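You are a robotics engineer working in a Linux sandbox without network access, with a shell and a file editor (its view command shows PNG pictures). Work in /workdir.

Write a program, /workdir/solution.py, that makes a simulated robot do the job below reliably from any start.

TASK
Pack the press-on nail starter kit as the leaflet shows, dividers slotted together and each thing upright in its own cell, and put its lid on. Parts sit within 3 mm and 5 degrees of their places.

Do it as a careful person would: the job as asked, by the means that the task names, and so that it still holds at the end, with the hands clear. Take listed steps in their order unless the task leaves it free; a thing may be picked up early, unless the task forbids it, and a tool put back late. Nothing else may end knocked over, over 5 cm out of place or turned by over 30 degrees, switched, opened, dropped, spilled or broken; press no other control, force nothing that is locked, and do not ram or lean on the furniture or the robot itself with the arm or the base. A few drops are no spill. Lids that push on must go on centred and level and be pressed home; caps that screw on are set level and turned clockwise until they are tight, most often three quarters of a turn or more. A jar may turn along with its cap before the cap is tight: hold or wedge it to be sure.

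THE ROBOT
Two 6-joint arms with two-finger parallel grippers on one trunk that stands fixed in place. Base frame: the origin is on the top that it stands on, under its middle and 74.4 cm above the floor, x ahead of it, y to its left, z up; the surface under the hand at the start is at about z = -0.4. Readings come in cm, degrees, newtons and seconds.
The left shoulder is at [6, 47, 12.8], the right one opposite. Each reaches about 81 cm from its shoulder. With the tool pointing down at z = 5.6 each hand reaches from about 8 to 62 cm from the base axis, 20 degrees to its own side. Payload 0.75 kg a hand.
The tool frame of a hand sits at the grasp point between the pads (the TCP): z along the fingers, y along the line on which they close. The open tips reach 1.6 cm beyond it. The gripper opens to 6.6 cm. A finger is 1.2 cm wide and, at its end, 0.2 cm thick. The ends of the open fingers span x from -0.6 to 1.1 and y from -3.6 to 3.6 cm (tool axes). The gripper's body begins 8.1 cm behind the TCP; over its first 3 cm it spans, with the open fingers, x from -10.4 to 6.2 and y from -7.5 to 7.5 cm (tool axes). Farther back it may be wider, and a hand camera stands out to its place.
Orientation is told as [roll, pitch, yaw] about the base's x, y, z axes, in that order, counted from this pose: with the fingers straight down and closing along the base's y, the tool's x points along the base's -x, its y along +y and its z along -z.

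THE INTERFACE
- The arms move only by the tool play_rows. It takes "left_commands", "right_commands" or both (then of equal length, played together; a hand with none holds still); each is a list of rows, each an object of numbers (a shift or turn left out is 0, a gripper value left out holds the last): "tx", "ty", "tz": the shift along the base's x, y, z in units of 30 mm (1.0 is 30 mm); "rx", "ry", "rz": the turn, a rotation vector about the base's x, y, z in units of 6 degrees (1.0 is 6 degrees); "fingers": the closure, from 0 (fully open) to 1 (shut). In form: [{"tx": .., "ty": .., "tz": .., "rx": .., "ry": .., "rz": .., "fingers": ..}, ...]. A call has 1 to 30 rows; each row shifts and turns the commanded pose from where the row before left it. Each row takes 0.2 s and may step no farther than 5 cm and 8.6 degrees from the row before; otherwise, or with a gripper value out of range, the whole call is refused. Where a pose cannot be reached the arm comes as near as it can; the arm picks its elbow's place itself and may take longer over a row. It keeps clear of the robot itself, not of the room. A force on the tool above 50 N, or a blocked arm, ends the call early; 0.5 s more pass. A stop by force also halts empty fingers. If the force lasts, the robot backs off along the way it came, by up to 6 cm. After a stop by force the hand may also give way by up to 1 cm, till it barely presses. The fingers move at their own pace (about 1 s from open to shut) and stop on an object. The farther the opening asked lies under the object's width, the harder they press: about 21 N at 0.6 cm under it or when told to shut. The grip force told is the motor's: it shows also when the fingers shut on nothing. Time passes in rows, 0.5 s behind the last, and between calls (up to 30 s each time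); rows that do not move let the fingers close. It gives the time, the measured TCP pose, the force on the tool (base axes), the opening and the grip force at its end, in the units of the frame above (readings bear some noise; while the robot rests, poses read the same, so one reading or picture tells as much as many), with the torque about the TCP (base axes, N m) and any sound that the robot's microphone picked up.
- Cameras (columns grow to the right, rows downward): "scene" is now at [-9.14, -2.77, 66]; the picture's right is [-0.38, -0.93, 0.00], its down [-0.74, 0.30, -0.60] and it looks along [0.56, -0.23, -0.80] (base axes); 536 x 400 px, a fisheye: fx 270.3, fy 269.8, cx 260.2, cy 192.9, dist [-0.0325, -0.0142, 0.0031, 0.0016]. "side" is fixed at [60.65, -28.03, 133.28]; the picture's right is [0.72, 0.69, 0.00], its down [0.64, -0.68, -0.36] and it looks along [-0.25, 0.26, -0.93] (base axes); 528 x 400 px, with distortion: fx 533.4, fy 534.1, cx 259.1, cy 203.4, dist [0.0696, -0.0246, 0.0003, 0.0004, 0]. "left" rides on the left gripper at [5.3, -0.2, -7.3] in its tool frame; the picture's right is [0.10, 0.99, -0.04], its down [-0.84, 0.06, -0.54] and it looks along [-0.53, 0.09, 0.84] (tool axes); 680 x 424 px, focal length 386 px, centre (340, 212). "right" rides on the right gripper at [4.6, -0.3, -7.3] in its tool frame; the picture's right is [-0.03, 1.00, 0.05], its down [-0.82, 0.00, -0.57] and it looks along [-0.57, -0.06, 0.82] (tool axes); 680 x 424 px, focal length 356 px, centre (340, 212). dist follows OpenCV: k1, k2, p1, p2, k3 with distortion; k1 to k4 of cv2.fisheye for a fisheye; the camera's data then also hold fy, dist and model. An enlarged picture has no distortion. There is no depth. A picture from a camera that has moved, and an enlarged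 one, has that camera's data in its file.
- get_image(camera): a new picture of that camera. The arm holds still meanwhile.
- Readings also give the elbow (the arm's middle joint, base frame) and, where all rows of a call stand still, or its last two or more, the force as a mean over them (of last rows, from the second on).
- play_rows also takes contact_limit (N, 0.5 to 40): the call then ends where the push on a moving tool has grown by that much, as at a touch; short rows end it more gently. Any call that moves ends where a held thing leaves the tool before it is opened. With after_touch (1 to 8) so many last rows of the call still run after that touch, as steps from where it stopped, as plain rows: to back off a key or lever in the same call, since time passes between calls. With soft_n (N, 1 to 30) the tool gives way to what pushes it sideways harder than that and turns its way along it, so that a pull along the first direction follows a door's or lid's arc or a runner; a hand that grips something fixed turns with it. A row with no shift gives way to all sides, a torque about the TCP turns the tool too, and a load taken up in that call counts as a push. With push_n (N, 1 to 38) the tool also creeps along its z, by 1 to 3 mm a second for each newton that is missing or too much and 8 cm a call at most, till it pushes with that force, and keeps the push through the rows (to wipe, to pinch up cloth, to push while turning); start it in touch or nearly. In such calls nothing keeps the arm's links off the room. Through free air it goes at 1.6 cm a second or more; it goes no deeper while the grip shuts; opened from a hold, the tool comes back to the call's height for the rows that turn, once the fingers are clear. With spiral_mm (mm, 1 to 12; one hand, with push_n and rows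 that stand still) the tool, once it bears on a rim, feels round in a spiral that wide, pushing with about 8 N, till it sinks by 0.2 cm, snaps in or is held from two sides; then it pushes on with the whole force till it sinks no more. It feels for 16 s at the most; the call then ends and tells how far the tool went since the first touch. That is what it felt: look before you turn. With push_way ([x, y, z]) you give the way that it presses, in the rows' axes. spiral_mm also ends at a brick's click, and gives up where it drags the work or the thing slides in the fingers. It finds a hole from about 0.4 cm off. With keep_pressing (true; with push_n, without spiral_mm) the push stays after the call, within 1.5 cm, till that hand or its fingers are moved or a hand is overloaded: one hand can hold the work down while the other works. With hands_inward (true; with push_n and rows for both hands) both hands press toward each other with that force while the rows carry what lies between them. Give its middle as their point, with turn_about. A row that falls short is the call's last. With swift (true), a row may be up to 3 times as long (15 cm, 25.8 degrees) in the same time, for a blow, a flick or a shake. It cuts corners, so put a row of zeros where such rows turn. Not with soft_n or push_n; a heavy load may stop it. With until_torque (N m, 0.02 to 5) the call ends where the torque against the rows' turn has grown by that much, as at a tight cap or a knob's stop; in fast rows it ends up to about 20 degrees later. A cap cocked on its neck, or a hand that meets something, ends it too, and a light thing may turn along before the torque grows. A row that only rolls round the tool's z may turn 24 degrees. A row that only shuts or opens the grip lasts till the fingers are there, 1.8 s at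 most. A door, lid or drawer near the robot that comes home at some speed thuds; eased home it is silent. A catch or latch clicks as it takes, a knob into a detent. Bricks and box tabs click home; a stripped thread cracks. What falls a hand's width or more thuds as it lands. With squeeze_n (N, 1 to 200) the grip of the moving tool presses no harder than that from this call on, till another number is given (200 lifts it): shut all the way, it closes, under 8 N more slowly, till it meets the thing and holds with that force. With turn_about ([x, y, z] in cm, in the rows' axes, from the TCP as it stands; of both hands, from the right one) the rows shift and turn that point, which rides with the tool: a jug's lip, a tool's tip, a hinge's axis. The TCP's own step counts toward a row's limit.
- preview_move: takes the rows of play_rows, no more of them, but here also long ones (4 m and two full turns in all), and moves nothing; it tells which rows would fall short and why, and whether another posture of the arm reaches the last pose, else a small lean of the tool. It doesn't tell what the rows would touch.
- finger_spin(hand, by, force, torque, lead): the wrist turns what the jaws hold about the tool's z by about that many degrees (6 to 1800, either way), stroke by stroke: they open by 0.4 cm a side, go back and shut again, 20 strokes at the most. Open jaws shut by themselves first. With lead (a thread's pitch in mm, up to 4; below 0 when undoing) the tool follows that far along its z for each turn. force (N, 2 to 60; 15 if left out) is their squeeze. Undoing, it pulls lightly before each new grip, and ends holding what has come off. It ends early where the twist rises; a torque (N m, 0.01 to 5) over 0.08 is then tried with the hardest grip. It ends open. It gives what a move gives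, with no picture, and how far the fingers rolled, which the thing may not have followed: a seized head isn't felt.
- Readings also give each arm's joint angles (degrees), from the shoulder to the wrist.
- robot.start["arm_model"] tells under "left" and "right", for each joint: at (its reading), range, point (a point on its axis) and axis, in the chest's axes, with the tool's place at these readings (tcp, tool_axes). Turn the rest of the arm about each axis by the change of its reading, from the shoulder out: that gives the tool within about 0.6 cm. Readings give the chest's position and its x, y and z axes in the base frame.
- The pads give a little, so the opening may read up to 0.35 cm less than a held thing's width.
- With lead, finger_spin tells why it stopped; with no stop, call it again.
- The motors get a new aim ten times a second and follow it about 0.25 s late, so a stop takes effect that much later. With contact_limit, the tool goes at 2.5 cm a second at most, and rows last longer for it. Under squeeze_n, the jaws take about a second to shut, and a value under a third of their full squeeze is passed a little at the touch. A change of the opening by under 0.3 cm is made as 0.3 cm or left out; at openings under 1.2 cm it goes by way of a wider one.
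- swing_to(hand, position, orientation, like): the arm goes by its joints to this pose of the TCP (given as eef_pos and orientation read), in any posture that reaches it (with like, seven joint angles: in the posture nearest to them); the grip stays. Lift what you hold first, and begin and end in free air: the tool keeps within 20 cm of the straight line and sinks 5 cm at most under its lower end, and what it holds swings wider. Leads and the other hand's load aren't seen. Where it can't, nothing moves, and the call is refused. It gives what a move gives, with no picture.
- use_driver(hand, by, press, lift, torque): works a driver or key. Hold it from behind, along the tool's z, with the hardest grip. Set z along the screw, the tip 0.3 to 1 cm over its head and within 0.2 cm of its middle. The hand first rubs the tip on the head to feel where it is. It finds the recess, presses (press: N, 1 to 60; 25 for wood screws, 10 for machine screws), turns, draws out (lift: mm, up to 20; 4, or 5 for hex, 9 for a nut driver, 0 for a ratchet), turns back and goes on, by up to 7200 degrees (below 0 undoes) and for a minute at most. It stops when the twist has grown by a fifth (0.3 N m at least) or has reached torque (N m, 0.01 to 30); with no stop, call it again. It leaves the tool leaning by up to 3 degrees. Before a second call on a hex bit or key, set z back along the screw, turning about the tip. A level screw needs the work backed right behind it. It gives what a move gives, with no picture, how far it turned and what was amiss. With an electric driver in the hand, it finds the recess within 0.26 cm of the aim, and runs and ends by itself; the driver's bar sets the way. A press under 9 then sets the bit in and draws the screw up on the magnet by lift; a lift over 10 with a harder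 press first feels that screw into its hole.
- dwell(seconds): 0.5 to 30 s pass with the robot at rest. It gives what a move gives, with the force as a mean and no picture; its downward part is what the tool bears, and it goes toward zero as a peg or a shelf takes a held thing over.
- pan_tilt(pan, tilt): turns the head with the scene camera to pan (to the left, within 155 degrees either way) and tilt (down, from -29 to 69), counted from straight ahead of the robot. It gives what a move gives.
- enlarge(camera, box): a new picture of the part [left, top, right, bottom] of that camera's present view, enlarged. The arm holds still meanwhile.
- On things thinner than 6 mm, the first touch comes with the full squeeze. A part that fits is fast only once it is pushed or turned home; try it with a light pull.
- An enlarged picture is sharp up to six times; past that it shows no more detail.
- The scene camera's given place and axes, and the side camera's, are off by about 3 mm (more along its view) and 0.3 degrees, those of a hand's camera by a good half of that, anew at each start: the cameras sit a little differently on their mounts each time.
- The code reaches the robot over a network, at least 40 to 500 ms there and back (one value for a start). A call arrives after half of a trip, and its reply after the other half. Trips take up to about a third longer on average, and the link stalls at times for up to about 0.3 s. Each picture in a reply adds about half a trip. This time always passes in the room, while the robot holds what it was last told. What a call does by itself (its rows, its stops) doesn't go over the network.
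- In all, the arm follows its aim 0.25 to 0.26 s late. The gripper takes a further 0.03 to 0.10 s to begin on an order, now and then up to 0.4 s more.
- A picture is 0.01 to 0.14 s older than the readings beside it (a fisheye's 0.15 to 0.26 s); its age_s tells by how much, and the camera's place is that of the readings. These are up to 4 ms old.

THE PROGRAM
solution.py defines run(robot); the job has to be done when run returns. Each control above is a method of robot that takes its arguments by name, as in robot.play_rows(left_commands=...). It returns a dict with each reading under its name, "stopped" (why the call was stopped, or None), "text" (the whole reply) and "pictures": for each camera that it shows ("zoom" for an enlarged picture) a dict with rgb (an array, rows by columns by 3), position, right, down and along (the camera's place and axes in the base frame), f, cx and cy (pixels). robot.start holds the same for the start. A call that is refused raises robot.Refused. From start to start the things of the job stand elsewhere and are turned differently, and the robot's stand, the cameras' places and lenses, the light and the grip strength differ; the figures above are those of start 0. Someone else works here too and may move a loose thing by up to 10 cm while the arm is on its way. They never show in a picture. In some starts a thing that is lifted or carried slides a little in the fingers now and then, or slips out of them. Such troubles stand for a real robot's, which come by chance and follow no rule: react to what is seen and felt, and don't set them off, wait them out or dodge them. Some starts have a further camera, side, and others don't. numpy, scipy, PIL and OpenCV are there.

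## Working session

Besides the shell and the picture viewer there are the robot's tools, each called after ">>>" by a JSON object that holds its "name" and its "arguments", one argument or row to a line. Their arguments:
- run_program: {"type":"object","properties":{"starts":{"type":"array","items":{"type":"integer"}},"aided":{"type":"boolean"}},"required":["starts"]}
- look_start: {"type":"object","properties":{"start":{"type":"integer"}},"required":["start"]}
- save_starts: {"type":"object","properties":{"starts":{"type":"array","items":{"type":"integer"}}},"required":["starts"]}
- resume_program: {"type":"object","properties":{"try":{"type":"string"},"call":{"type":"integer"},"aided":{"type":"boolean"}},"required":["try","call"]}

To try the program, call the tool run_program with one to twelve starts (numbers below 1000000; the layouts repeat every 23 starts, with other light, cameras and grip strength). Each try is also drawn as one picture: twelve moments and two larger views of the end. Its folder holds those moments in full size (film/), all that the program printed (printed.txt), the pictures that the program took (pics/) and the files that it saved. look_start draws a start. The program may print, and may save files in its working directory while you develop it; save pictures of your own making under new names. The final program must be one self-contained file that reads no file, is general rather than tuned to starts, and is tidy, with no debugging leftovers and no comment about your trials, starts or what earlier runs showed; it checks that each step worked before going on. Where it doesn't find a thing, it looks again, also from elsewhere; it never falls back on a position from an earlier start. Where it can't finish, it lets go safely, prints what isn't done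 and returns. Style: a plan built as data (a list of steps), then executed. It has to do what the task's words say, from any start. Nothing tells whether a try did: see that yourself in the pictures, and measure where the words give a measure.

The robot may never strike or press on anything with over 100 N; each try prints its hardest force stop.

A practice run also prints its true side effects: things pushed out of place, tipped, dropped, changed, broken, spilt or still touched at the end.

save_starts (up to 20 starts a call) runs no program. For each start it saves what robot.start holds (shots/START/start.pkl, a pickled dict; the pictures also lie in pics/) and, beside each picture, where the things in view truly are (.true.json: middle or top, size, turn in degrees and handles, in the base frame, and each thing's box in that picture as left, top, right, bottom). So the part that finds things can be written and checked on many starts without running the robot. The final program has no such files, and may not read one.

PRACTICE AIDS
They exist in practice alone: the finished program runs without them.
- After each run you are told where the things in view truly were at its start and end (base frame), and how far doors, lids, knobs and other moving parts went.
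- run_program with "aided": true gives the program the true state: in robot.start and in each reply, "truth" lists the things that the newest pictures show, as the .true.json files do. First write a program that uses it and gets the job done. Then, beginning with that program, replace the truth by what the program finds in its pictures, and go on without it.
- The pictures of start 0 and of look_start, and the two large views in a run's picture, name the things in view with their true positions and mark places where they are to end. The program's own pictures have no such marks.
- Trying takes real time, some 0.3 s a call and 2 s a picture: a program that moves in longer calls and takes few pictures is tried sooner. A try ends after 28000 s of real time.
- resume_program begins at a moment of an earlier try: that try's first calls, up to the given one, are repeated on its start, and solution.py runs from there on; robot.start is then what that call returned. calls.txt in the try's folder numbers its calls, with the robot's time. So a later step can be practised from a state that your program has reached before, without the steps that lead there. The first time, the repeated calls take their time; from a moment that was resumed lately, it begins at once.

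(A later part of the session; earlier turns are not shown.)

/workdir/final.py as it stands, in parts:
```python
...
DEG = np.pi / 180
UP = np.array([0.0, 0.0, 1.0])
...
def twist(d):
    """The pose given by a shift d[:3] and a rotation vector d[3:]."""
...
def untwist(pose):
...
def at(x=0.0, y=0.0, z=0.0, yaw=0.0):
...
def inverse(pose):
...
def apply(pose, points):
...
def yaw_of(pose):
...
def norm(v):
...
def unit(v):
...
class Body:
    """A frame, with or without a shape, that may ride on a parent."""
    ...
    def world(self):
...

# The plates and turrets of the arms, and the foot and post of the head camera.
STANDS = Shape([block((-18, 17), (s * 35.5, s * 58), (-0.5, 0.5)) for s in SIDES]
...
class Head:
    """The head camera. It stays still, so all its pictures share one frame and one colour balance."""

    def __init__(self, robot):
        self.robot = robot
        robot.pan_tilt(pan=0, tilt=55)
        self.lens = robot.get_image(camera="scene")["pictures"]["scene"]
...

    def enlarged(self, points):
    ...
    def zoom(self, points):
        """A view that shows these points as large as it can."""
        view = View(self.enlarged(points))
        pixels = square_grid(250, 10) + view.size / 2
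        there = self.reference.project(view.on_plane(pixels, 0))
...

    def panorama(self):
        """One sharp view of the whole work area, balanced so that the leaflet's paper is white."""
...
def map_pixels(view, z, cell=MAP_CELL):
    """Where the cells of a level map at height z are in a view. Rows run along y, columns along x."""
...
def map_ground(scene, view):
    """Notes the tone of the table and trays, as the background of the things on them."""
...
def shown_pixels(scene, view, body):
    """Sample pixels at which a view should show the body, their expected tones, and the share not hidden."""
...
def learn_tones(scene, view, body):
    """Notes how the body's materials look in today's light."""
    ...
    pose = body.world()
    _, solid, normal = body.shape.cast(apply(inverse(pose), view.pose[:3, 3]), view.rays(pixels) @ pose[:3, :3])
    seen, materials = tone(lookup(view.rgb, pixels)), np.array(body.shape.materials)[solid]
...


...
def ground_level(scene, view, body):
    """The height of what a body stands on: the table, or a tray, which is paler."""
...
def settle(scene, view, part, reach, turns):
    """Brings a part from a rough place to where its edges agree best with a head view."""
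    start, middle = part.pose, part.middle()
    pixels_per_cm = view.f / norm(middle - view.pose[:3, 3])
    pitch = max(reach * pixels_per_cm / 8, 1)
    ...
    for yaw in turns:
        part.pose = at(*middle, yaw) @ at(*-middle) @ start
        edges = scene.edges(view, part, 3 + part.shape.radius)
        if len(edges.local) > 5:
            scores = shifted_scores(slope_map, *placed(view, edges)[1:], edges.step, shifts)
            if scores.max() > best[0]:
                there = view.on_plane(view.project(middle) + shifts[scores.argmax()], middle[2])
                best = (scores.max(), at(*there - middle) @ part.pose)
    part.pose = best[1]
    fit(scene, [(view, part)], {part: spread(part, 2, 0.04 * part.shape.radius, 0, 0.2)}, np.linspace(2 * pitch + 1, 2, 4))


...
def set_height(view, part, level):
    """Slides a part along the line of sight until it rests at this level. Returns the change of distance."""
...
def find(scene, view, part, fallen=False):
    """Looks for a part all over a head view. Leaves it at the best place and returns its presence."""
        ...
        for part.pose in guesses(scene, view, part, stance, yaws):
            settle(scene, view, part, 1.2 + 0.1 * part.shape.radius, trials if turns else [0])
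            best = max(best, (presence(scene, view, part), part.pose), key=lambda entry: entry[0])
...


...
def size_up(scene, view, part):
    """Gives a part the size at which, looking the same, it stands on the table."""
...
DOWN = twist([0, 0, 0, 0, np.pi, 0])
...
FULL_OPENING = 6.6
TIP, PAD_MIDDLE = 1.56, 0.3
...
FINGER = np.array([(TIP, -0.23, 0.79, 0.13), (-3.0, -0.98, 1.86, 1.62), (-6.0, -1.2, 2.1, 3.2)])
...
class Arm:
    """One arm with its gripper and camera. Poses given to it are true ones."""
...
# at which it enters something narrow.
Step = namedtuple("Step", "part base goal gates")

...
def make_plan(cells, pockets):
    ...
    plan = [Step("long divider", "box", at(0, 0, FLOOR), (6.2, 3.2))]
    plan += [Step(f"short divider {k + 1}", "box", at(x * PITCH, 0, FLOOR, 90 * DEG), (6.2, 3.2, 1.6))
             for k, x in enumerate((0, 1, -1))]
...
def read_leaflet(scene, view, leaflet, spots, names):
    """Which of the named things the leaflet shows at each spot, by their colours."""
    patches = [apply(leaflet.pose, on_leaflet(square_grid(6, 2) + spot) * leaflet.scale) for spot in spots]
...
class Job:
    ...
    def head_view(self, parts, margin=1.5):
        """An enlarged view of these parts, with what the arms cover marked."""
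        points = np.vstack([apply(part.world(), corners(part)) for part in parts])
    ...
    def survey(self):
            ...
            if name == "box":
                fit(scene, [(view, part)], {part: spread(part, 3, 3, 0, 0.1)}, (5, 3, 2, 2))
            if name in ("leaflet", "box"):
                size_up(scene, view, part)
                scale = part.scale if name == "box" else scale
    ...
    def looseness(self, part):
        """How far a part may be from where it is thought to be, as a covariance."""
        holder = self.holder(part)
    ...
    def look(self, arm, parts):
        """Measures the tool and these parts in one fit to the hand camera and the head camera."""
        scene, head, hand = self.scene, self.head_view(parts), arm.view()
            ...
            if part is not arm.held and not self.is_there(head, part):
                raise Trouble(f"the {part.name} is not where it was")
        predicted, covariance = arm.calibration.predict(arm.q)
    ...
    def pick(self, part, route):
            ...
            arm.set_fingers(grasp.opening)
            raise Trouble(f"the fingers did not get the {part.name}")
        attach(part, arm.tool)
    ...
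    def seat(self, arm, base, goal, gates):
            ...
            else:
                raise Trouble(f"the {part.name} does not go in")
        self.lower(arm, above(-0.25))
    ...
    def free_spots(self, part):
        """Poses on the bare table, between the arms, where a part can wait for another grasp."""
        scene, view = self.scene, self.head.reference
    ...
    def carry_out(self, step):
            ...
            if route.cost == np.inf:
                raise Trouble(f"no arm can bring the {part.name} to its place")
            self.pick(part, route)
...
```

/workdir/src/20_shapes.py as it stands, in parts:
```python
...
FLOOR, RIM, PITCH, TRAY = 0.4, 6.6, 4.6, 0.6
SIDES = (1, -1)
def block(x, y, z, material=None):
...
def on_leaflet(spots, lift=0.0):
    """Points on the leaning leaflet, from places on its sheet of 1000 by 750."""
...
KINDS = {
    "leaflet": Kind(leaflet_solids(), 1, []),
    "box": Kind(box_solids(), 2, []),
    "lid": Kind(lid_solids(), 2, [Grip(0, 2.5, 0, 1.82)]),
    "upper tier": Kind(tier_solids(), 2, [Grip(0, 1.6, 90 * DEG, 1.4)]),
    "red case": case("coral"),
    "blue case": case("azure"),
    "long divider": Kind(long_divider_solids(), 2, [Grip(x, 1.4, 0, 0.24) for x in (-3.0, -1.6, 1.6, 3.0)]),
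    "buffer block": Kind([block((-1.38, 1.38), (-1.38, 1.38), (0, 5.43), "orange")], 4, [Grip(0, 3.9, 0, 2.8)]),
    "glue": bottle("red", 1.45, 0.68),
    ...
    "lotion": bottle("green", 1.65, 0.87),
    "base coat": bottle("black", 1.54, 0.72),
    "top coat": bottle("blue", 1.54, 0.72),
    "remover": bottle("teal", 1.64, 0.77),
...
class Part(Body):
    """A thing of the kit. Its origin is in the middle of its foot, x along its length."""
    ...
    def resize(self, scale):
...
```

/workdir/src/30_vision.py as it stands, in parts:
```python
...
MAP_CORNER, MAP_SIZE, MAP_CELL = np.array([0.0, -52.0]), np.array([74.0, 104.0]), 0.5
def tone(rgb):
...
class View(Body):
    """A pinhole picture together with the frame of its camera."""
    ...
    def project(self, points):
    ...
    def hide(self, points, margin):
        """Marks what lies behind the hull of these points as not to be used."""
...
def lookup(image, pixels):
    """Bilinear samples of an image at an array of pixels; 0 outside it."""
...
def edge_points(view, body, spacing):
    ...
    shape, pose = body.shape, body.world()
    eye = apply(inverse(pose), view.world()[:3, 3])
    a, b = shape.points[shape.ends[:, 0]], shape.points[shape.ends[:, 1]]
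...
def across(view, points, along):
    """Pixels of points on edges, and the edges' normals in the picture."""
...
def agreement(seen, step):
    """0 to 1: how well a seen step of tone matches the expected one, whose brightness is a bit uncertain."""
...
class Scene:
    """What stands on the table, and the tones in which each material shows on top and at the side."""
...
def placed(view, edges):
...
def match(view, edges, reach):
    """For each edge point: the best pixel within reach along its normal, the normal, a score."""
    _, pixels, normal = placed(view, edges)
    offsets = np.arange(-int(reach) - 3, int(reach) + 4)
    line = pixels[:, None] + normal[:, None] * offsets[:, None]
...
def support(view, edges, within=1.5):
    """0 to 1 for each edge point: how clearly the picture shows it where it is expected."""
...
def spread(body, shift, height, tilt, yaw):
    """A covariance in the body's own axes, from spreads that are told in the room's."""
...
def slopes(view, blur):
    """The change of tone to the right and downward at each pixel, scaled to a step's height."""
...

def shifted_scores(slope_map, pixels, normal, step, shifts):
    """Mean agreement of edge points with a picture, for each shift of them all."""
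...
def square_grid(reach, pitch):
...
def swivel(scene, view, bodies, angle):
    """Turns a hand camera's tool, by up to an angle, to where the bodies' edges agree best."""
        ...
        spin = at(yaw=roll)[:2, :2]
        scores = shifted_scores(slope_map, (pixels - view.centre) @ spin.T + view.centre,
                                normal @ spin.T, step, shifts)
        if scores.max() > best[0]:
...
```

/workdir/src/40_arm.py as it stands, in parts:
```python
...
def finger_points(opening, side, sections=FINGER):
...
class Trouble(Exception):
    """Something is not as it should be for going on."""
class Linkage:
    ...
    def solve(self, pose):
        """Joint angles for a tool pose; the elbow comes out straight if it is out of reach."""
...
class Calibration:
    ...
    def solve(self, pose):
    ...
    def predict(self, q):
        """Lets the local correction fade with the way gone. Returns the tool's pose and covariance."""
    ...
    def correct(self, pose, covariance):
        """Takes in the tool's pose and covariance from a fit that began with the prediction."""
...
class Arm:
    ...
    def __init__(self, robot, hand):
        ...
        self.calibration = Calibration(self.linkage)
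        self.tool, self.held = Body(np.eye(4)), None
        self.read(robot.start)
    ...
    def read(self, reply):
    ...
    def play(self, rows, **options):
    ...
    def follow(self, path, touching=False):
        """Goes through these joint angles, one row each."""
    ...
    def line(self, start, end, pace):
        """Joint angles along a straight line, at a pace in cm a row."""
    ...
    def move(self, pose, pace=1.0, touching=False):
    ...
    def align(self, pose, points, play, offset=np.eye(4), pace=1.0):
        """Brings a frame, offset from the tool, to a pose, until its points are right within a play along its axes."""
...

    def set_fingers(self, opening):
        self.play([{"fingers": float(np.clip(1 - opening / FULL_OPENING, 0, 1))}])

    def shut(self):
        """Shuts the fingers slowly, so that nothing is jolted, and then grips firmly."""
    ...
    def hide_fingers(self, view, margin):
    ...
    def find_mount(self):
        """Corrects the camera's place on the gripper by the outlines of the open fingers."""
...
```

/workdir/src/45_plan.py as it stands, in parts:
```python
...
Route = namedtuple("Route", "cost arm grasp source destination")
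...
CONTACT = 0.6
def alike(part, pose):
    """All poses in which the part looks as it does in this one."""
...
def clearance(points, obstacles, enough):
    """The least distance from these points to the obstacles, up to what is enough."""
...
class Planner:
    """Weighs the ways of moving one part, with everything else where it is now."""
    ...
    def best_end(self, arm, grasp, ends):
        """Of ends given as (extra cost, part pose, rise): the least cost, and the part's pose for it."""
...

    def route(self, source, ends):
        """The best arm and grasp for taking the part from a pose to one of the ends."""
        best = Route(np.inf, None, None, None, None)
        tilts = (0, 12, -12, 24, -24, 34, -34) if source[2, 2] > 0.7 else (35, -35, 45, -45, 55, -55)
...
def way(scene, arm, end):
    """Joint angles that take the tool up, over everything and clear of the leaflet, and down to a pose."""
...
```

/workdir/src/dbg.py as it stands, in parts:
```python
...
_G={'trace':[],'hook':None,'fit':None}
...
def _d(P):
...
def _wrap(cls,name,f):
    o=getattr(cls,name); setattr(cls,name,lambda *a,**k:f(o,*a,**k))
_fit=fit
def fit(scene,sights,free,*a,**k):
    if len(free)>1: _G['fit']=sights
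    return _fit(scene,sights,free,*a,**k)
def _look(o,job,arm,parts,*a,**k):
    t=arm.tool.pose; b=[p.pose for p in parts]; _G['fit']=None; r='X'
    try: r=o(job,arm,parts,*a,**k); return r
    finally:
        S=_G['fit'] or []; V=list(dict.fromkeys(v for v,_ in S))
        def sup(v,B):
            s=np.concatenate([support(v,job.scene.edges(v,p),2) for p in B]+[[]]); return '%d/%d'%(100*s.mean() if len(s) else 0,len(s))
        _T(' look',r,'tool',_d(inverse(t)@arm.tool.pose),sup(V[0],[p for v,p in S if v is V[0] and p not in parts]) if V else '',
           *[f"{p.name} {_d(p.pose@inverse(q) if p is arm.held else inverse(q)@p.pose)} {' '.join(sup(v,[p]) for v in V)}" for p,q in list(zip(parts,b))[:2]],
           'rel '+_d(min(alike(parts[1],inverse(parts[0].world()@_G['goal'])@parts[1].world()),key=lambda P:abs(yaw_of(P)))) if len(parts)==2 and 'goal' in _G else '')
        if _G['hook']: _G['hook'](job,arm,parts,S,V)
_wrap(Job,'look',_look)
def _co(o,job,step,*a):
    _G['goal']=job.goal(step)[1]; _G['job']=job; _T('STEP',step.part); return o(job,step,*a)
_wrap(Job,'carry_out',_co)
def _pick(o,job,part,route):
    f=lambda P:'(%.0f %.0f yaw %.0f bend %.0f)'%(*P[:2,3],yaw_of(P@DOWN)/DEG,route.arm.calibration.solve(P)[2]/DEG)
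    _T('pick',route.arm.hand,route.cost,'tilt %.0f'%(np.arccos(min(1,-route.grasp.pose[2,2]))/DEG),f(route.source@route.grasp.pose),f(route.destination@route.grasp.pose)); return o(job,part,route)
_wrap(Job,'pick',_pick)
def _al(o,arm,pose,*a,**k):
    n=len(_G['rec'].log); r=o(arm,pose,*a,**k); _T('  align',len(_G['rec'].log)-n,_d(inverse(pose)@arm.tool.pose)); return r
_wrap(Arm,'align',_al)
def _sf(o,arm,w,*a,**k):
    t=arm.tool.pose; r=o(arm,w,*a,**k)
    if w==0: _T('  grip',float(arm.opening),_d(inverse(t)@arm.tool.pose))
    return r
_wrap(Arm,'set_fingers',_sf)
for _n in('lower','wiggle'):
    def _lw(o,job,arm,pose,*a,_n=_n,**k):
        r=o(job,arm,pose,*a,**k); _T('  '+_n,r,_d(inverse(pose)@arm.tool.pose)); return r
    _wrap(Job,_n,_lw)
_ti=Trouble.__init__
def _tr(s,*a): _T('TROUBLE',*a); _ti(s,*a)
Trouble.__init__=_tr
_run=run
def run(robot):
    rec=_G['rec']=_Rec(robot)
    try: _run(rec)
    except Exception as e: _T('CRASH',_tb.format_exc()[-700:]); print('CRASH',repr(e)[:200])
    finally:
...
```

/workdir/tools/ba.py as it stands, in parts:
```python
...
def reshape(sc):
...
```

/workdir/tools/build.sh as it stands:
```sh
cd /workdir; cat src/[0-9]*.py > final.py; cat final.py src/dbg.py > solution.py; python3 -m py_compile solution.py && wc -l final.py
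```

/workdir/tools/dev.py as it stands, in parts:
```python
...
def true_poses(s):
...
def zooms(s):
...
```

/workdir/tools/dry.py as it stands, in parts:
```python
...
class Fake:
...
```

```bash
cd /workdir && cat > src/50_job.py <<'E'


# ---------------------------------------------------------------- the plan

# Put a part on a base, at a goal in the base's frame, passing through gates on the way down.
Step = namedtuple("Step", "part base goal gates")
# At this height above its goal the part enters something narrow, with so much play along its
# x and y. Skewed by some yaw, a divider has more play at the box's rim.
Gate = namedtuple("Gate", "height play skew", defaults=[0.0])

CELL_THINGS = ["glue", "oil", "buffer block", "lotion", "base coat", "top coat", "remover", "glitter"]
CASES = ["red case", "blue case"]
# Where the leaflet's panels 4, 5 and 7 show what is in each cell and pocket, from left to right.
CELL_SPOTS = [(805, 155), (846, 163), (885, 168), (927, 183), (73, 407), (115, 416), (156, 430), (198, 440)]
POCKET_SPOTS = [(585, 368), (658, 385)]


def make_plan(cells, pockets):
    """The leaflet's steps in nominal sizes, in stages that are each checked before they are covered."""
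    ribs, cell = Gate(3.2, (0.15, 0.09)), [Gate(6.2, (0.2, 0.2)), Gate(3.2, (0.15, 0.15)), Gate(0.5, (0.07, 0.07))]
    snug = (0.06, 0.06)
    return [
        [Step("long divider", "box", at(0, 0, FLOOR), [Gate(6.2, (0.12, 0.3), 14 * DEG), ribs])],
        [Step(f"short divider {k + 1}", "box", at(x * PITCH, 0, FLOOR, 90 * DEG),
              [Gate(6.2, (0.1, 0.2), 20 * DEG), ribs, Gate(1.6, (0.1, 0.12))]) for k, x in enumerate((0, 1, -1))],
        [Step(name, "box", at((k % 4 - 1.5) * PITCH, 2.3 if k < 4 else -2.3, FLOOR), cell)
         for k, name in enumerate(cells)],
        [Step("upper tier", "box", at(0, 0, RIM - 0.45), [Gate(0.45, snug)])],
        [Step(name, "upper tier", at(x, 0, 0.8), [Gate(2.3, snug), Gate(0.65, snug)])
         for x, name in zip((-4.55, 4.55), pockets)],
        [Step("lid", "upper tier", at(0, 0, 1.4), [Gate(1.7, snug)])],
    ]


def read_leaflet(scene, view, leaflet, spots, names):
    """Which of the named things the leaflet shows at each spot, by their colours."""
    patches = [apply(leaflet.pose, on_leaflet(square_grid(6, 2) + spot) * leaflet.scale) for spot in spots]
    seen = np.median(tone(lookup(view.rgb, view.project(patches))), 1)
    known = np.array([scene.tones[KINDS[name].solids[0][1]][1] for name in names])
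    return [names[k] for k in linear_sum_assignment(norm((seen[:, None] - known)[..., 1:]) ** 2)[1]]


# ---------------------------------------------------------------- keeping track of things

def corners(part):
    """The corners of a part's bounding box; those at even places are the lower ones."""
    return np.array(block(*zip(part.shape.low, part.shape.high))[0])


def attach(part, parent):
    part.pose, part.parent = (inverse(parent.world()) if parent else np.eye(4)) @ part.world(), parent


def slid(x, z, pitch):
    """A slide between the pads, in the tool's frame."""
    return at(PAD_MIDDLE + x, 0, TIP - CONTACT + z) @ twist([0, 0, 0, 0, pitch, 0]) @ at(-PAD_MIDDLE, 0, CONTACT - TIP)


def follow_slide(scene, views, part):
    """Moves a held part between the pads if the views agree clearly better with it there."""
    tool, pitches = part.parent.pose, np.unique(square_grid(30 * DEG, 0.16 / part.shape.radius))
    shifts = np.insert(square_grid(1.1, 0.15), 1, 0, axis=1)
    scores = np.zeros((len(pitches), len(shifts)))
    for view in views:
        edges, slope_map = scene.edges(view, part, 6), slopes(view, 0.07 * view.f / norm(part.middle() - view.world()[:3, 3]))
        for k, pitch in enumerate(pitches if len(edges.local) else []):
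            pose = tool @ slid(0, 0, pitch) @ part.pose
            points = apply(pose, edges.local)
            normal = across(view, points, edges.along @ pose[:3, :3].T)[1]
            pixels = view.project(points + (shifts @ tool[:3, :3].T)[:, None])
            scores[k] += edge_scores(slope_map, pixels, normal, edges.step) * len(points)
    k, j = np.unravel_index(scores.argmax(), scores.shape)
    if scores[k, j] > 3 + 1.2 * scores[np.abs(pitches) < 1.5 * pitches[1:].min(where=pitches[1:] > 0, initial=1)][:, norm(shifts) < 0.25].max():
        part.pose = slid(*shifts[j, ::2], pitches[k]) @ part.pose


class Bench:
    """The robot, and what it knows of the things before it."""

    def __init__(self, robot):
        self.robot, self.scene = robot, Scene()
        self.arms = [Arm(robot, "left"), Arm(robot, "right")]
        self.parts = {name: Part(name, 1.0 if name == "leaflet" else 0.96) for name in KINDS}
        self.head = None

    def holder(self, part):
        return next((arm for arm in self.arms if arm.held is part), None)

    def missing(self):
        return [part for part in self.parts.values() if part not in self.scene.bodies]

    def park(self, arm):
        if norm((arm.tool.pose - arm.rest)[:3, 3]) > 5:
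            arm.follow(way(self.scene, arm, arm.rest))

    def travel(self, arm, pose):
        for other in self.arms:
            if other is not arm:
                self.park(other)
        arm.follow(way(self.scene, arm, pose))

    def overview(self):
        for arm in self.arms:
            self.park(arm)
        return self.head.panorama()

    def survey(self):
        """Finds the leaflet and the box, whose size gives that of the kit, and then the other parts."""
        scene, leaflet, box = self.scene, self.parts["leaflet"], self.parts["box"]
        for pan, tilt in ((0, 55), (8, 50), (-8, 60)):
            self.head, scene.bodies = Head(self.robot, pan, tilt), []
            view = self.overview()
            map_ground(scene, view)
            for part, finder in ((leaflet, find_leaflet), (box, find)):
                if finder(scene, view, part) > PRESENT:
                    size_up(scene, view, part)
                    scene.bodies.append(part)
            if len(scene.bodies) == 2:
                break
        else:
            raise Trouble("the box or the leaflet is not in sight")
        for part in self.missing():
            part.resize(box.scale)
        self.search(view)
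        for part in scene.bodies:
            learn_tones(scene, view, part)
        map_ground(scene, view)

    def search(self, view):
        """Looks all over a view for the missing parts, first as standing, then as fallen."""
        scene, wanted = self.scene, self.missing()
        for fallen, part in itertools.product((False, True), wanted):
            if part not in scene.bodies and find(scene, view, part, fallen) > PRESENT:
                scene.bodies.append(part)
        for part in set(wanted) & set(scene.bodies):
            set_height(view, part, ground_level(scene, view, part))
            fit(scene, [(view, part)], {part: spread(part, 1, 0, 0, 0.1)}, (3, 2))

    def take_stock(self):
        """Checks, with the arms aside, that all is where it is thought to be, and looks for what is not."""
        view = self.overview()
        for part in self.scene.bodies[1:]:
            if not self.holder(part) and not self.is_there(view, part) and not self.is_near(view, part):
                self.scene.bodies.remove(part)
                attach(part, None)
            if self.parts["box"] not in self.scene.bodies:
                self.search(view)
        self.search(view)
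        for arm, x, y in ((0, 42, 24), (0, 38, 6), (1, 38, -14)):
            if self.missing():
                self.travel(self.arms[arm], at(x, y, 22) @ DOWN)
                self.search(self.head.balanced(self.hand_view(self.arms[arm])))

    def is_there(self, view, part):
        """False if a head view has a good sight of the part's place and the part is not at it."""
        if shown_pixels(self.scene, view, part)[2] < 0.4:
            return True
        before = part.pose
        fit(self.scene, [(view, part)], {part: spread(part, 0.3, 0, 0, 3 * DEG * bool(part.kind.turns))})
        if presence(self.scene, view, part) < 0.7 * PRESENT:
            part.pose = before
        return part.pose is not before

    def is_near(self, view, part):
        """Looks for a part around its last place, at the same height."""
        reach = 1.0 if part.parent else 0.7 * part.shape.radius
        settle(self.scene, view, part, reach, np.arange(-21, 22, 3) * DEG if part.kind.turns else [0])
        return presence(self.scene, view, part) > 1.6 * PRESENT

    def head_view(self, parts, margin=1.5):
        """An enlarged view of these parts, with what the arms cover marked."""
        points = np.vstack([apply(part.world(), corners(part)) for part in parts])
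        view = self.head.zoom(np.vstack([points + margin, points - margin]))
        for arm in self.arms:
            arm.hide(view)
        return view

    def hand_view(self, arm):
        view = arm.view()
        arm.hide_fingers(view, 7)
        return view

    def looseness(self, part):
        """How far a part may be from where it is thought to be, as a covariance."""
        if not self.holder(part):
            return spread(part, 0.25, 0.12, (1.5 if part.parent else 0.3) * DEG, 2 * DEG * bool(part.kind.turns))
        to_part = inverse(part.pose)
        transfer = np.array([untwist(to_part @ twist(1e-4 * e) @ part.pose) for e in np.eye(6)]).T / 1e-4
        transfer[5] *= bool(part.kind.turns)
        slide = np.diag([0.15, 0.04, 0.15, 0.7 * DEG, 2 * DEG, 0.7 * DEG])
        return transfer @ slide ** 2 @ transfer.T + 1e-8 * np.eye(6)

    def look(self, arm, parts):
        """Measures the tool and these parts in one fit to the hand camera and the head camera."""
        scene, head, hand = self.scene, self.head_view(parts), self.hand_view(arm)
        standing = [part for part in parts if part is not arm.held]
        for part in standing:
            if not self.is_there(head, part):
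                raise Trouble(f"the {part.name} is not where it was")
        predicted, covariance = arm.calibration.predict(arm.q)
        arm.tool.pose = predicted
        if covariance[3:, 3:].trace() > (1.5 * DEG) ** 2:
            swivel(scene, hand, standing, 8 * DEG)
        if arm.held:
            follow_slide(scene, (hand, head), arm.held)
        free = {arm.tool: covariance} | {part: self.looseness(part) for part in parts}
        before = {arm.tool: predicted} | {part: part.pose for part in parts}
        fitted = fit(scene, list(itertools.product((hand, head), parts)), free, (12, 10, 8, 5, 3, 2), before)
        seen = [score for part in standing for score in support(hand, scene.edges(hand, part), 2)]
        if sum(seen) < 0.25 * len(seen):
            for body in free:
                body.pose = before[body]
            raise Trouble(f"the hand camera does not show the {standing[0].name}")
        arm.calibration.correct(arm.tool.pose, fitted[arm.tool])

    def calibrate(self, arm):
        """Looks at the things on the arm's side, and at the box, from several postures."""
        shoulder, box = arm.linkage.shoulder, self.parts["box"]
        side = np.sign(shoulder[1])
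        own = [part for part in self.scene.bodies[1:] if side * (part.middle() - box.middle())[1] > 12] or [box]
        mounted = arm.find_mount()
        for parts, yaw, height in ((own, 0, 18), (own, 50, 12), (own, -80, 15), ([box], -80, 13), ([box], 0, 15)):
            middle = np.mean([part.middle() for part in parts], 0)
            pose = at(*middle[:2], height, side * yaw * DEG) @ at(x=-5) @ DOWN
            reach = pose[:2, 3] - shoulder[:2]
            pose[:2, 3] = shoulder[:2] + unit(reach) * np.clip(norm(reach), 24, 54)
            self.travel(arm, pose)
            mounted = mounted or arm.find_mount()
            self.look(arm, parts)

    def free_spots(self, part):
        """Poses on the bare table, between the arms, where a part can wait for another grasp."""
        scene, view = self.scene, self.head.reference
        steep = norm(slopes(view, 1.0).reshape(*view.clear.shape, -1))
        cell = 0.25
        rough = lookup(cv2.dilate(steep, np.ones((3, 3))), map_pixels(view, scene.table, cell)) > 0.1
        room = ndimage.distance_transform_edt(~rough) * cell
        rows, columns = np.nonzero(room[::4, ::4] > 1.5)
        places = MAP_CORNER + np.c_[columns, rows]
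        stretch = np.max([norm(places - arm.linkage.shoulder[:2]) for arm in self.arms], 0)
        order = np.argsort(stretch + 3 * np.maximum(13 - norm(places), 0))
        foot = np.array(list(itertools.product(*np.linspace(part.shape.low, part.shape.high, 5).T[:2], [0])))
        others = [body for body in scene.bodies if body is not part]
        spots = []
        for place, yaw in itertools.product(places[order[:600]], np.array([90, 60, 120]) * DEG):
            pose = at(*place, scene.table, yaw)
            points = apply(pose, foot)
            if (len(spots) < 8 and all(norm(spot[:2, 3] - place) > 3.5 for spot in spots)
                    and lookup(room, (points[:, :2] - MAP_CORNER) / cell).min() > 1.0
                    and clearance(points + UP, others, 2.0) == 2.0):
                spots.append(pose)
        return spots


# ---------------------------------------------------------------- doing the job

class Job(Bench):
    def goal(self, step):
        """The step's base, and the goal on it at the kit's true size."""
        base, goal = self.parts[step.base], step.goal.copy()
        goal[:3, 3] *= base.scale
        return base, goal

    def is_done(self, step, within):
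        part, (base, goal) = self.parts[step.part], self.goal(step)
        if part.parent is not base:
            return False
        miss = min((inverse(goal) @ pose for pose in alike(part, part.pose)), key=lambda pose: abs(yaw_of(pose)))
        angle = norm(untwist(miss)[3:6 if part.kind.turns else 5])
        return norm((apply(miss, part.shape.middle) - part.shape.middle) * [1, 1, 0.8]) < within and angle < 4 * DEG

    def pick(self, part, route):
        arm, grasp = route.arm, route.grasp
        part.pose = part.pose @ inverse(part.world()) @ route.source

        def above(height):
            pose = part.world() @ grasp.pose
            return pose @ at(z=height / pose[2, 2])

        tips = np.vstack([finger_points(grasp.opening, side, FINGER[:1]) for side in SIDES])
        arm.set_fingers(FULL_OPENING)
        self.travel(arm, above(5.5))
        self.look(arm, [part.parent, part] if part.parent else [part])
        arm.set_fingers(grasp.opening)
        arm.align(above(2.2), tips, (0.3, 0.15, 0.4))
        arm.align(above(0), tips, (0.15, 0.06 if grasp.width < 1 else 0.1, 0.2), pace=0.6)
        arm.shut()
        if not 0.25 * grasp.width < arm.opening or not -0.45 < arm.opening - grasp.width < 0.3:
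            raise Trouble(f"the fingers did not get the {part.name}")
        attach(part, arm.tool)
        part.pose = twist(untwist(part.pose @ grasp.pose) * [1, 0, 1, 0, 1, 0]) @ inverse(grasp.pose)
        arm.held, arm.grasp = part, grasp
        lifted = at(z=1.2) @ above(0)
        arm.follow(arm.line(arm.tool.pose, lifted, 0.25) + arm.line(lifted, at(z=3) @ lifted, 0.8))
        self.look(arm, [part])

    def let_go(self, arm, base):
        attach(arm.held, base)
        arm.held = None
        arm.set_fingers(arm.grasp.opening)
        arm.move(arm.tool.pose @ at(z=5.5 / arm.tool.pose[2, 2]), 0.6)
        arm.set_fingers(FULL_OPENING)

    def seat(self, arm, base, goal, gates):
        """Lowers the held part through its gates to a goal on the base, and lets go."""
        part, feet = arm.held, corners(arm.held)[::2]

        def above(height, skew=0.0, nudge=(0, 0)):
            return base.world() @ goal @ at(*nudge, height, skew)

        def bring(pose, pace=0.4):
            arm.move(pose @ inverse(part.pose), pace, touching=True)

        gates = [gate._replace(height=gate.height * part.scale) for gate in gates]
        nudges = {gate: iter(0.08 * np.array([(0, 0), (0, 0), (1, 0), (0, 1), (-1, 0), (0, -1)])) for gate in gates}
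        self.travel(arm, above(gates[0].height + 1.4, gates[0].skew) @ inverse(part.pose))
        for _ in range(20):
            self.look(arm, [base, part])
            heights = apply(inverse(above(0)) @ part.world(), feet)[:, 2]
            gate = next((gate for gate in gates if gate.height < heights.max() + 0.2), None)
            if gate is None:
                bring(above(-0.25))
                self.let_go(arm, base)
                self.look(arm, [base, part])
                return
            if heights.min() < gate.height + 0.25:
                bring(above(gate.height + 0.9))
                continue
            nudge = next(nudges[gate], None)
            if nudge is None:
                break
            arm.align(above(gate.height + 0.5, gate.skew, nudge), feet, (*gate.play, 0.25), part.pose, 0.6)
            bring(above(max(gate.height - 0.8, -0.25), gate.skew, nudge))
            if gate.skew:
                bring(above(gate.height - 1.6), 0.6)
        raise Trouble(f"the {part.name} does not go in")

    def set_down(self, arm, spot):
        part = arm.held
        self.travel(arm, at(z=1.5) @ spot @ inverse(part.pose))
        self.look(arm, [part])
        arm.align(at(z=0.6) @ spot, corners(part), 0.2, part.pose)
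        arm.move(at(z=-0.25) @ spot @ inverse(part.pose), 0.3, touching=True)
        self.let_go(arm, None)

    def carry_out(self, step):
        """Brings a part to its goal or, if no grasp serves for that, to a spot where another one does."""
        part, (base, goal) = self.parts[step.part], self.goal(step)
        if part in self.missing() or base in self.missing():
            raise Trouble(f"the {part.name} or the {base.name} is not in sight")
        planner = Planner(self.scene, self.arms, part)
        ends = [(0, base.world() @ goal, step.gates[0].height + 2)]
        route = direct = planner.route(part.world(), ends, self.holder(part))
        if direct.cost > 7:
            waits = [(3 + planner.route(spot, ends).cost, spot, 8.0) for spot in self.free_spots(part)]
            detour = planner.route(part.world(), [wait for wait in waits if wait[0] < np.inf], self.holder(part))
            route = min(direct, detour, key=lambda entry: entry.cost)
        if route.cost == np.inf:
            raise Trouble(f"no arm can bring the {part.name} to its place")
        if not self.holder(part):
            self.pick(part, route)
        if route is direct:
            self.seat(route.arm, base, min(alike(part, goal), key=lambda pose: norm((base.world() @ pose - route.destination)[:3, 0])), step.gates)
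            part.pose = min(alike(part, part.pose), key=lambda pose: abs(yaw_of(inverse(goal) @ pose)))
        else:
            self.set_down(route.arm, route.destination)

    def recover(self):
        """Frees the hands of what they do not really hold, and finds out where everything is."""
        for arm in self.arms:
            arm.read(self.robot.dwell(seconds=0.5))
            if arm.held and arm.opening < max(0.25 * arm.grasp.width, arm.grasp.width - 0.5):
                self.scene.bodies.remove(arm.held)
                attach(arm.held, None)
                arm.held = None
            if not arm.held and arm.opening < FULL_OPENING - 0.3:
                arm.set_fingers(max(arm.opening + 0.5, 1.3))
                self.park(arm)
                arm.set_fingers(FULL_OPENING)
        self.take_stock()

    def persist(self, action, *arguments):
        """Does something; after trouble, it takes stock and tries again."""
        for attempt in range(5):
            try:
                if attempt:
                    self.recover()
                return action(*arguments)
            except Trouble as trouble:
                last = trouble
        raise last

    def complete(self, stage):
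        """Carries out the steps of a stage until a check of them all finds them done."""
        for within in (0.2, 0.25, 0.3):
            for step in stage:
                for _ in range(3):
                    if not self.is_done(step, within):
                        self.persist(self.carry_out, step)
            self.persist(self.take_stock)
            if all(self.is_done(step, within + 0.05) for step in stage):
                return
        raise Trouble("a part does not stay in its place")


def run(robot):
    job = Job(robot)
    job.survey()
    view, leaflet = job.head.reference, job.parts["leaflet"]
    plan = make_plan(read_leaflet(job.scene, view, leaflet, CELL_SPOTS, CELL_THINGS),
                     read_leaflet(job.scene, view, leaflet, POCKET_SPOTS, CASES))
    for arm in reversed(job.arms):
        job.persist(job.calibrate, arm)
    for stage in plan:
        job.complete(stage)
E
cat > tools/e2.py <<'E'
from ed import *
sub('''    k, j = np.unravel_index(scores.argmax(), scores.shape)
    if scores[k, j] > 3 + 1.2 * scores[np.abs(pitches) < 1.5 * pitches[1:].min(where=pitches[1:] > 0, initial=1)][:, norm(shifts) < 0.25].max():''','''    k, j = np.unravel_index(scores.argmax(), scores.shape)
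    if scores[k, j] > 3 + 1.2 * scores[np.abs(pitches) * part.shape.radius < 0.25][:, norm(shifts) < 0.25].max():''')
redef('def shifted_scores','''
def edge_scores(slope_map, pixels, normal, step):
    """Mean agreement of edge points with a picture, for each of several sets of pixels."""
    spots = np.rint(pixels).astype(int)
    height, width = slope_map.shape[:2]
    there = slope_map[np.clip(spots[..., 1], 0, height - 1), np.clip(spots[..., 0], 0, width - 1)]
    normal = normal.astype(np.float32)
    return agreement(there[:, :, 0] * normal[:, :1] + there[:, :, 1] * normal[:, 1:], step).mean(1)
''')
sub('''        scores = shifted_scores(slope_map, (pixels - view.centre) @ spin.T + view.centre,
                                normal @ spin.T, step, shifts)''','''        rolled = (pixels - view.centre) @ spin.T + view.centre
        scores = edge_scores(slope_map, rolled + shifts[:, None], normal @ spin.T, step)''')
sub('''            scores = shifted_scores(slope_map, *placed(view, edges)[1:], edges.step, shifts)''','''            _, pixels, normal = placed(view, edges)
            scores = edge_scores(slope_map, pixels + shifts[:, None], normal, edges.step)''')
sub('''    def __init__(self, robot):
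        self.robot = robot
        robot.pan_tilt(pan=0, tilt=55)''','''    def __init__(self, robot, pan, tilt):
        self.robot = robot
        robot.pan_tilt(pan=pan, tilt=tilt)''')
sub('''        view = View(self.enlarged(points))
        pixels''','''        return self.balanced(View(self.enlarged(points)))

    def balanced(self, view):
        """The view, with the exposure and colour balance of the last panorama."""
        pixels''')
sub("view.pose[:3, 3]","view.world()[:3, 3]",0)
sub("# The plates and turrets","# The least presence at which a part counts as found.\nPRESENT = 0.17\n# The plates and turrets")
sub('''    eye = view.world()[:3, 3]
    ratio = (eye[2] - scene.table)''','''    fit(scene, [(view, part)], {part: spread(part, 3, 3, 0, 0.1)}, (5, 3, 2, 2))
    eye = view.world()[:3, 3]
    ratio = (eye[2] - scene.table)''')
sub('''    start, middle = part.pose, part.middle()
''','''    start, middle, to_parent = part.world(), part.middle(), part.pose @ inverse(part.world())
''')
sub("        part.pose = at(*middle, yaw) @ at(*-middle) @ start","        part.pose = to_parent @ at(*middle, yaw) @ at(*-middle) @ start")
sub('''at(*there - middle) @ part.pose)
    part.pose = best[1]''','''at(*there - middle) @ part.world())
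    part.pose = to_parent @ best[1]''')
sub("settle(scene, view, part, 1.2 + 0.1 * part.shape.radius, trials","settle(scene, view, part, (0.3 if thin else 1.2) + 0.1 * part.shape.radius, trials")
sub("        self.tool, self.held = Body(np.eye(4)), None","        self.tool, self.held, self.grasp = Body(np.eye(4)), None, None")
sub('''    def set_fingers(self, opening):
        self.play(''','''    def set_fingers(self, opening):
        if abs(opening - self.opening) > 0.15:
            self.play(''')
sub('''    def route(self, source, ends):
        """The best arm and grasp for taking the part from a pose to one of the ends."""
''','''    def route(self, source, ends, holder=None):
        """The best arm and grasp for taking the part from a pose to one of the ends."""
        if holder:
            grasp = holder.grasp._replace(pose=inverse(self.part.pose))
            leaving, end = self.best_end(holder, grasp, ends)
            return Route(leaving, holder, grasp, source, end)
''')
E
cd tools; python3 e2.py; cd ..; python3 - <<'E'
s=open('src/dbg.py').read()
i=s.index('_fit=fit'); j=s.index('_ti=Trouble')
s=s[:i]+'''_fit=fit
def fit(scene,sights,free,*a,**k):
    if len(free)>1: _G['fit']=sights
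    return _fit(scene,sights,free,*a,**k)
_pres=presence
def presence(scene,view,body):
    r=_pres(scene,view,body); _G.setdefault('pres',{})[body.name]=r; return r
def _i(P):
    d=untwist(P); return '[%.0f %.0f %.0f|%.0f %.0f %.0f]'%tuple(np.rint(np.r_[d[:3]*10,d[3:]/DEG])+0.0)
def _rel(job,p):
    base,goal=job.goal(_G['steps'][p.name]); M=inverse(base.world()@goal)@p.world()
    M=M@at(yaw=-yaw_of(M)) if not p.kind.turns else min(alike(p,M),key=lambda P:abs(yaw_of(P)))
    return M
def _look(o,job,arm,parts,*a,**k):
    t=arm.tool.pose; b=[p.pose for p in parts]; _G['fit']=None; _G['pres']={}; _G['job']=job
    try: return o(job,arm,parts,*a,**k)
    finally:
        S=_G['fit'] or []; V=list(dict.fromkeys(v for v,_ in S))
        def sup(v,p):
            s=support(v,job.scene.edges(v,p),2); return '%d'%(100*s.mean()) if len(s)>8 else '-'
        def ch(P):
            d=untwist(P); return _i(P) if norm(d[:3])>.15 or norm(d[3:])>1.2*DEG else ''
        _T(' look',_i(inverse(t)@arm.tool.pose) if norm((t-arm.tool.pose)[:3,3])>.15 else '',
           *[f"{p.name[:3]}{ch(p.pose@inverse(q) if p is arm.held else inverse(q)@p.pose)} {'/'.join(sup(v,p) for v in V)}{' p%d'%(100*_G['pres'][p.name]) if p.name in _G['pres'] else ''}" for p,q in list(zip(parts,b))[:2]],
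           'rel'+_d(_rel(job,parts[1])) if len(parts)==2 and parts[1].name in _G['steps'] else '')
        if _G['hook']: _G['hook'](job,arm,parts,S,V)
_wrap(Bench,'look',_look); _G['steps']={}
def _co(o,job,step,*a):
    _G['steps'][step.part]=step; _G['job']=job; _T('STEP',step.part); return o(job,step,*a)
_wrap(Job,'carry_out',_co)
def _ts(o,job,*a,**k):
    b={n:p.world() for n,p in job.parts.items()}; _G['pres']={}; _G['job']=job
    try: return o(job,*a,**k)
    finally:
        _T('STOCK','missing',[p.name for p in job.missing()],'moved',[(n,p.middle().round(1).tolist(),round(p.world()[2,2],1)) for n,p in job.parts.items() if norm((p.world()-b[n])[:3,3])>.4],
           *[f"{n[:3]}{_i(_rel(job,job.parts[n]))}p{100*_G['pres'].get(n,0):.0f}" for n in list(_G['steps'])[_G.get('k',0):]])
_wrap(Bench,'take_stock',_ts)
def _cp(o,job,*a,**k):
    _G['k']=len(_G['steps']); return o(job,*a,**k)
_wrap(Job,'complete',_cp)
def _pick(o,job,part,route):
    f=lambda P:'(%.0f %.0f yaw %.0f bend %.0f)'%(*P[:2,3],yaw_of(P@DOWN)/DEG,route.arm.calibration.solve(P)[2]/DEG)
    _T('pick',route.arm.hand,route.cost,'tilt %.0f'%(np.arccos(min(1,-route.grasp.pose[2,2]))/DEG),f(route.source@route.grasp.pose),f(route.destination@route.grasp.pose)); return o(job,part,route)
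_wrap(Job,'pick',_pick)
def _al(o,arm,pose,points,play,offset=np.eye(4),*a,**k):
    n=len(_G['rec'].log); r=o(arm,pose,points,play,offset,*a,**k); n=len(_G['rec'].log)-n
    if n>5: _T('  align',n,_i(inverse(pose)@arm.tool.pose@offset))
    return r
_wrap(Arm,'align',_al)
def _sf(o,arm,*a,**k):
    t=arm.tool.pose; r=o(arm,*a,**k); _T('  grip',float(arm.opening)); return r
_wrap(Arm,'shut',_sf)
def _lg(o,job,*a,**k):
    _T('  letgo'); return o(job,*a,**k)
_wrap(Job,'let_go',_lg)
_fs=follow_slide
def follow_slide(scene,views,part,*a):
    b=part.pose; r=_fs(scene,views,part,*a)
    if part.pose is not b: _T('  SLIDE',_i(part.pose@inverse(b)))
    return r
'''+s[j:]
s=s.replace("_tb.format_exc()[-700:]","'' if isinstance(e,Trouble) else _tb.format_exc()[-900:]")
open('src/dbg.py','w').write(s)
E
sh tools/build.sh; cat tools/dry.py tools/t8.py
```

```text
1606 final.py
# dry run: perfect arms, real survey pictures, no looks
import sys; sys.path.insert(0,'/workdir/tools')
from load import load
import os,time; os.chdir('/tmp')
exec(compile(open('/workdir/solution.py').read(),'/workdir/solution.py','exec'))
class Fake:
    class Refused(Exception): pass
    def __init__(s,d):
        log,P=load(d); s.start=dict(log[0][2]); s.start['pictures']={h:{**p,'rgb':cv2.imread(f'{d}/pics/000_{h}.png')[:,:,::-1].copy()} for h,p in s.start['pictures'].items()}
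        s.Z=[p for i,c,r,p in P if c=='scene+'][:7]; s.k=0; s.S=P[0][3]; s.r=dict(s.start); s.M={}
        for h in('left','right'): s.M[h]=Arm(s,h)
        s.rows=0
    def pan_tilt(s,**k): return s.r
    def get_image(s,camera): return {'pictures':{camera:s.S if camera=='scene' else s.start['pictures'][camera]}}
    def enlarge(s,**k): s.k+=1; return {'pictures':{'zoom':s.Z[(s.k-1)%7]}}
    def play_rows(s,**k):
        h='left' if 'left_commands' in k else 'right'; a=s.M[h]; m=a.motors; r=s.r=dict(s.r); s.rows+=len(k[h+'_commands'])+3
        for row in k[h+'_commands']:
            d=np.array([row.get(x,0) for x in('tx','ty','tz','rx','ry','rz')]); assert norm(d[:3])<5/3 and norm(d[3:])<8.6/6
            m.command[:3,3]+=3*d[:3]; m.command[:3,:3]=twist(d*6*DEG)[:3,:3]@m.command[:3,:3]
            c=a.linkage.solve(m.command); c-=m.state[6:12]*a.linkage.levers(c); a.q=np.clip(a.q,c-m.state[12:],c+m.state[12:])
            if 'fingers' in row: r[h+'_gripper_width']=max(6.6*(1-row['fingers']),_G.get('w',0))
        P=a.linkage.pose(a.q); r[h+'_eef_pos']=P[:3,3]; r[h+'_orientation']=Rotation.from_matrix((P@DOWN)[:3,:3]).as_euler('xyz',degrees=True); return r
Job.look=lambda *a,**k:True
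def _p(o,job,part,route): _G['w']=route.grasp.width; return o(job,part,route)
_wrap(Job,'pick',_p)
for d in sys.argv[1:]:
    _G['trace']=[]; f=Fake('/workdir/'+d); run(f); print(d,'sim s',f.rows*.2)
    print(''.join(('\n' if 'STEP' in l else ' ')+l.split(' ',2)[2] for l in _G['trace'] if 'pick' in l or 'STEP' in l or 'CRASH' in l or 'TROUBLE' in l))
from dev import *
class Fake:
    def __init__(s,n): s.z=zooms(n)
def survey(s):
    H=Head.__new__(Head); z=zooms(s); H.enlarged=lambda t:z.pop(0); v=H.panorama()
    S=Scene(); map_ground(S,v); out=[]; scale=.96
    for n in KINDS:
        p=Part(n,scale if n!='leaflet' else 1); t=time.time()
        sc=find_leaflet(S,v,p) if n=='leaflet' else find(S,v,p)
        if n=='box': fit(S,[(v,p)],{p:spread(p,3,3,0,.1)},(5,3,2,2))
        if n in('box','leaflet'): size_up(S,v,p)
        if n=='box': scale=p.scale
        S.bodies.append(p); learn_tones(S,v,p); out.append((sc,time.time()-t))
    map_ground(S,v)
    for p in S.bodies[2:]:
        set_height(v,p,ground_level(S,v,p)); fit(S,[(v,p)],{p:spread(p,1,0,0,.1)},(3,2))
    return S,v,np.array(out)
if __name__=='__main__':
  ims=[]
  for s in map(int,sys.argv[1:]) if sys.argv[1:] else RUNS:
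    S,v,o=survey(s); T,sc=true_poses(s)
    print(s,'%.3f %.3f'%(sc,S.bodies[1].scale),'t %.1f'%o[:,1].sum(),(o[:,0]*100).astype(int),[p.name for p in S.bodies[2:] if p.pose[2,3]<S.table+.2])
    E={n:min((p.pose[:2,3]-T[n][:2,3] for p in S.bodies if p.kind is KINDS[n]),key=norm) for n in T}; m=np.median(list(E.values()),0)
    print('    ',{n:E[n]-m for n in E if norm(E[n]-m)>.35},np.array([int(100*presence(S,v,p)) for p in S.bodies]))
    ims.append(draw(S,v,S.bodies))
  save(ims[:2],1)
```

```bash
cd /workdir && sed -i 's/^Job.look=lambda \*a,\*\*k:True/Job.look=lambda *a,**k:True\nJob.take_stock=lambda *a,**k:True\nJob.is_done=lambda j,s,w:j.parts[s.part].parent is j.parts[s.base]/; s/    def pan_tilt(s,\*\*k): return s.r/    def pan_tilt(s,**k): return s.r\n    dwell=pan_tilt/' tools/dry.py && cat > tools/t8.py <<'E'
from dev import *
def survey(s):
    z=zooms(s); Head.__init__=lambda *a:None; Head.enlarged=lambda h,t:z.pop(0)
    B=Bench.__new__(Bench); B.arms=[]; B.robot=None; B.scene=Scene(); B.parts={n:Part(n,1.0 if n=='leaflet' else .96) for n in KINDS}; B.survey(); return B
if __name__=='__main__':
  for s in map(int,sys.argv[1:]) if sys.argv[1:] else RUNS:
    t=time.time(); B=survey(s); S=B.scene; T,sc=true_poses(s); v=B.head.reference
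    E={n:min((p.pose[:2,3]-T[n][:2,3] for p in S.bodies if p.kind is KINDS[n]),key=norm) for n in T}; m=np.median(list(E.values()),0)
    print(s,'%.3f %.3f'%(sc,S.bodies[1].scale),'t %.0f'%(time.time()-t),[p.name for p in S.bodies[2:] if p.pose[2,3]<S.table+.2],{n:E[n]-m for n in E if norm(E[n]-m)>.35},np.array([int(100*presence(S,v,p)) for p in S.bodies]),[p.name for p in B.missing()])
E
cd tools; python3 t8.py > /tmp/t8.txt 2>&1 & cd /workdir; python3 tools/dry.py runs/007_start4 | cut -c1-200; wait; cat /tmp/t8.txt
```

```text
wall 52 cpu 49
runs/007_start4 sim s 681.2

long divider left 2.45 tilt 24 (25 22 yaw 96 bend 129) (38 -4 yaw 91 bend 53)
short divider 1 left 3.22 tilt 0 (33 26 yaw 96 bend 109) (22 2 yaw 60 bend 72)
short divider 1 right 0.06 tilt 0 (22 2 yaw 60 bend 62) (40 -8 yaw 1 bend 58)
short divider 2 left 3.39 tilt 0 (31 10 yaw -76 bend 82) (22 2 yaw 60 bend 73)
short divider 2 right 0.06 tilt 0 (22 2 yaw 60 bend 62) (40 -12 yaw 1 bend 69)
short divider 3 left 5.29 tilt 24 (34 15 yaw 95 bend 69) (40 -3 yaw 1 bend 38)
glue left 3.77 tilt 12 (46 12 yaw 75 bend 57) (40 -1 yaw 91 bend 42)
oil left 2.43 tilt 24 (38 10 yaw -0 bend 83) (40 -5 yaw -44 bend 47)
buffer block left 3.03 tilt 0 (38 19 yaw -40 bend 86) (13 -0 yaw -0 bend 72)
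buffer block right 0.00 tilt 0 (13 -0 yaw 0 bend 72) (41 -10 yaw 1 bend 60)
lotion left 4.35 tilt 0 (45 29 yaw 1 bend 85) (13 -0 yaw -0 bend 72)
lotion right 1.35 tilt 0 (13 -0 yaw 0 bend 72) (41 -14 yaw 1 bend 71)
base coat left 5.41 tilt 24 (58 20 yaw -76 bend 53) (36 -1 yaw 1 bend 54)
top coat left 2.56 tilt 24 (39 29 yaw -0 bend 81) (36 -5 yaw 76 bend 48)
remover left 4.96 tilt 34 (46 24 yaw 30 bend 56) (36 -9 yaw 76 bend 42)
glitter left 3.89 tilt 0 (47 17 yaw -0 bend 61) (13 -0 yaw -0 bend 72)
glitter right 0.89 tilt 12 (13 -0 yaw 0 bend 70) (36 -14 yaw 46 bend 67)
upper tier right 0.00 tilt 0 (49 -33 yaw 16 bend 80) (38 -8 yaw 1 bend 56)
red case right 1.44 tilt 0 (24 -13 yaw 74 bend 98) (38 -4 yaw -89 bend 44)
blue case right 1.13 tilt 0 (27 -4 yaw 74 bend 73) (38 -12 yaw 91 bend 68)
lid right 0.26 tilt 0 (36 -39 yaw -88 bend 115) (38 -8 yaw -89 bend 56)
2 0.953 0.951 t 23 ['glitter'] {} [ 76  60  78  67  57  57  64  65  50  43  48  67  51  49  57  37  46  56] []
3 0.932 0.927 t 20 ['base coat'] {'short divider 3': array([-0.40, -1.36])} [ 77  56  75  64  56  57  57  61  38  60  45  56  51  42  45  59  61  41] []
4 0.942 0.942 t 20 ['base coat'] {} [ 70  61  73  59  47  62  60  79  39  57  49  55  51  45  64  50  64  65] []
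7 0.942 0.940 t 18 ['glitter'] {} [ 75  59  77  64  49  60  57  69  54  37  46  57  53  35  56  52  68  65] []
9 0.942 0.933 t 18 ['glitter'] {'upper tier': array([ 0.41,  0.48]), 'lid': array([ 0.56,  0.33])} [ 74  48  73  69  54  59  56  64  43  52  57  69  59  53  48  39  53  52] []
10 0.958 0.962 t 16 ['glitter'] {} [ 76  61  79  62  53  58  56  74  42  49  45  58  54  44  48  62  75  58] []
11 0.926 0.923 t 15 ['base coat'] {} [ 72  45  72  56  44  57  58  66  39  43  44  61  48  34  65  56  58  56] []
12 0.947 0.944 t 15 ['oil'] {'upper tier': array([-0.13,  0.33])} [ 68  54  73  58  55  64  64  78  43  36  46  52  46  41  57  33  50  47] []
13 0.995 0.985 t 13 ['remover'] {'upper tier': array([ 0.01,  0.44]), 'lid': array([-0.19,  0.39])} [ 75  56  74  63  51  60  57  70  39  50  51  66  57  36  39  56  48  67] []
15 0.984 0.997 t 16 [] {'upper tier': array([ 0.14, -0.62]), 'lid': array([ 0.34, -0.59]), 'red case': array([-0.15, -0.40])} [ 74  55  64  69  52  60  55  69  40  43  49  63  55  36  64  46  67  59] []
16 0.963 0.960 t 17 ['oil'] {} [ 76  54  74  59  48  63  61  74  66  47  46  64  49  47  56  40  60  70] []
```

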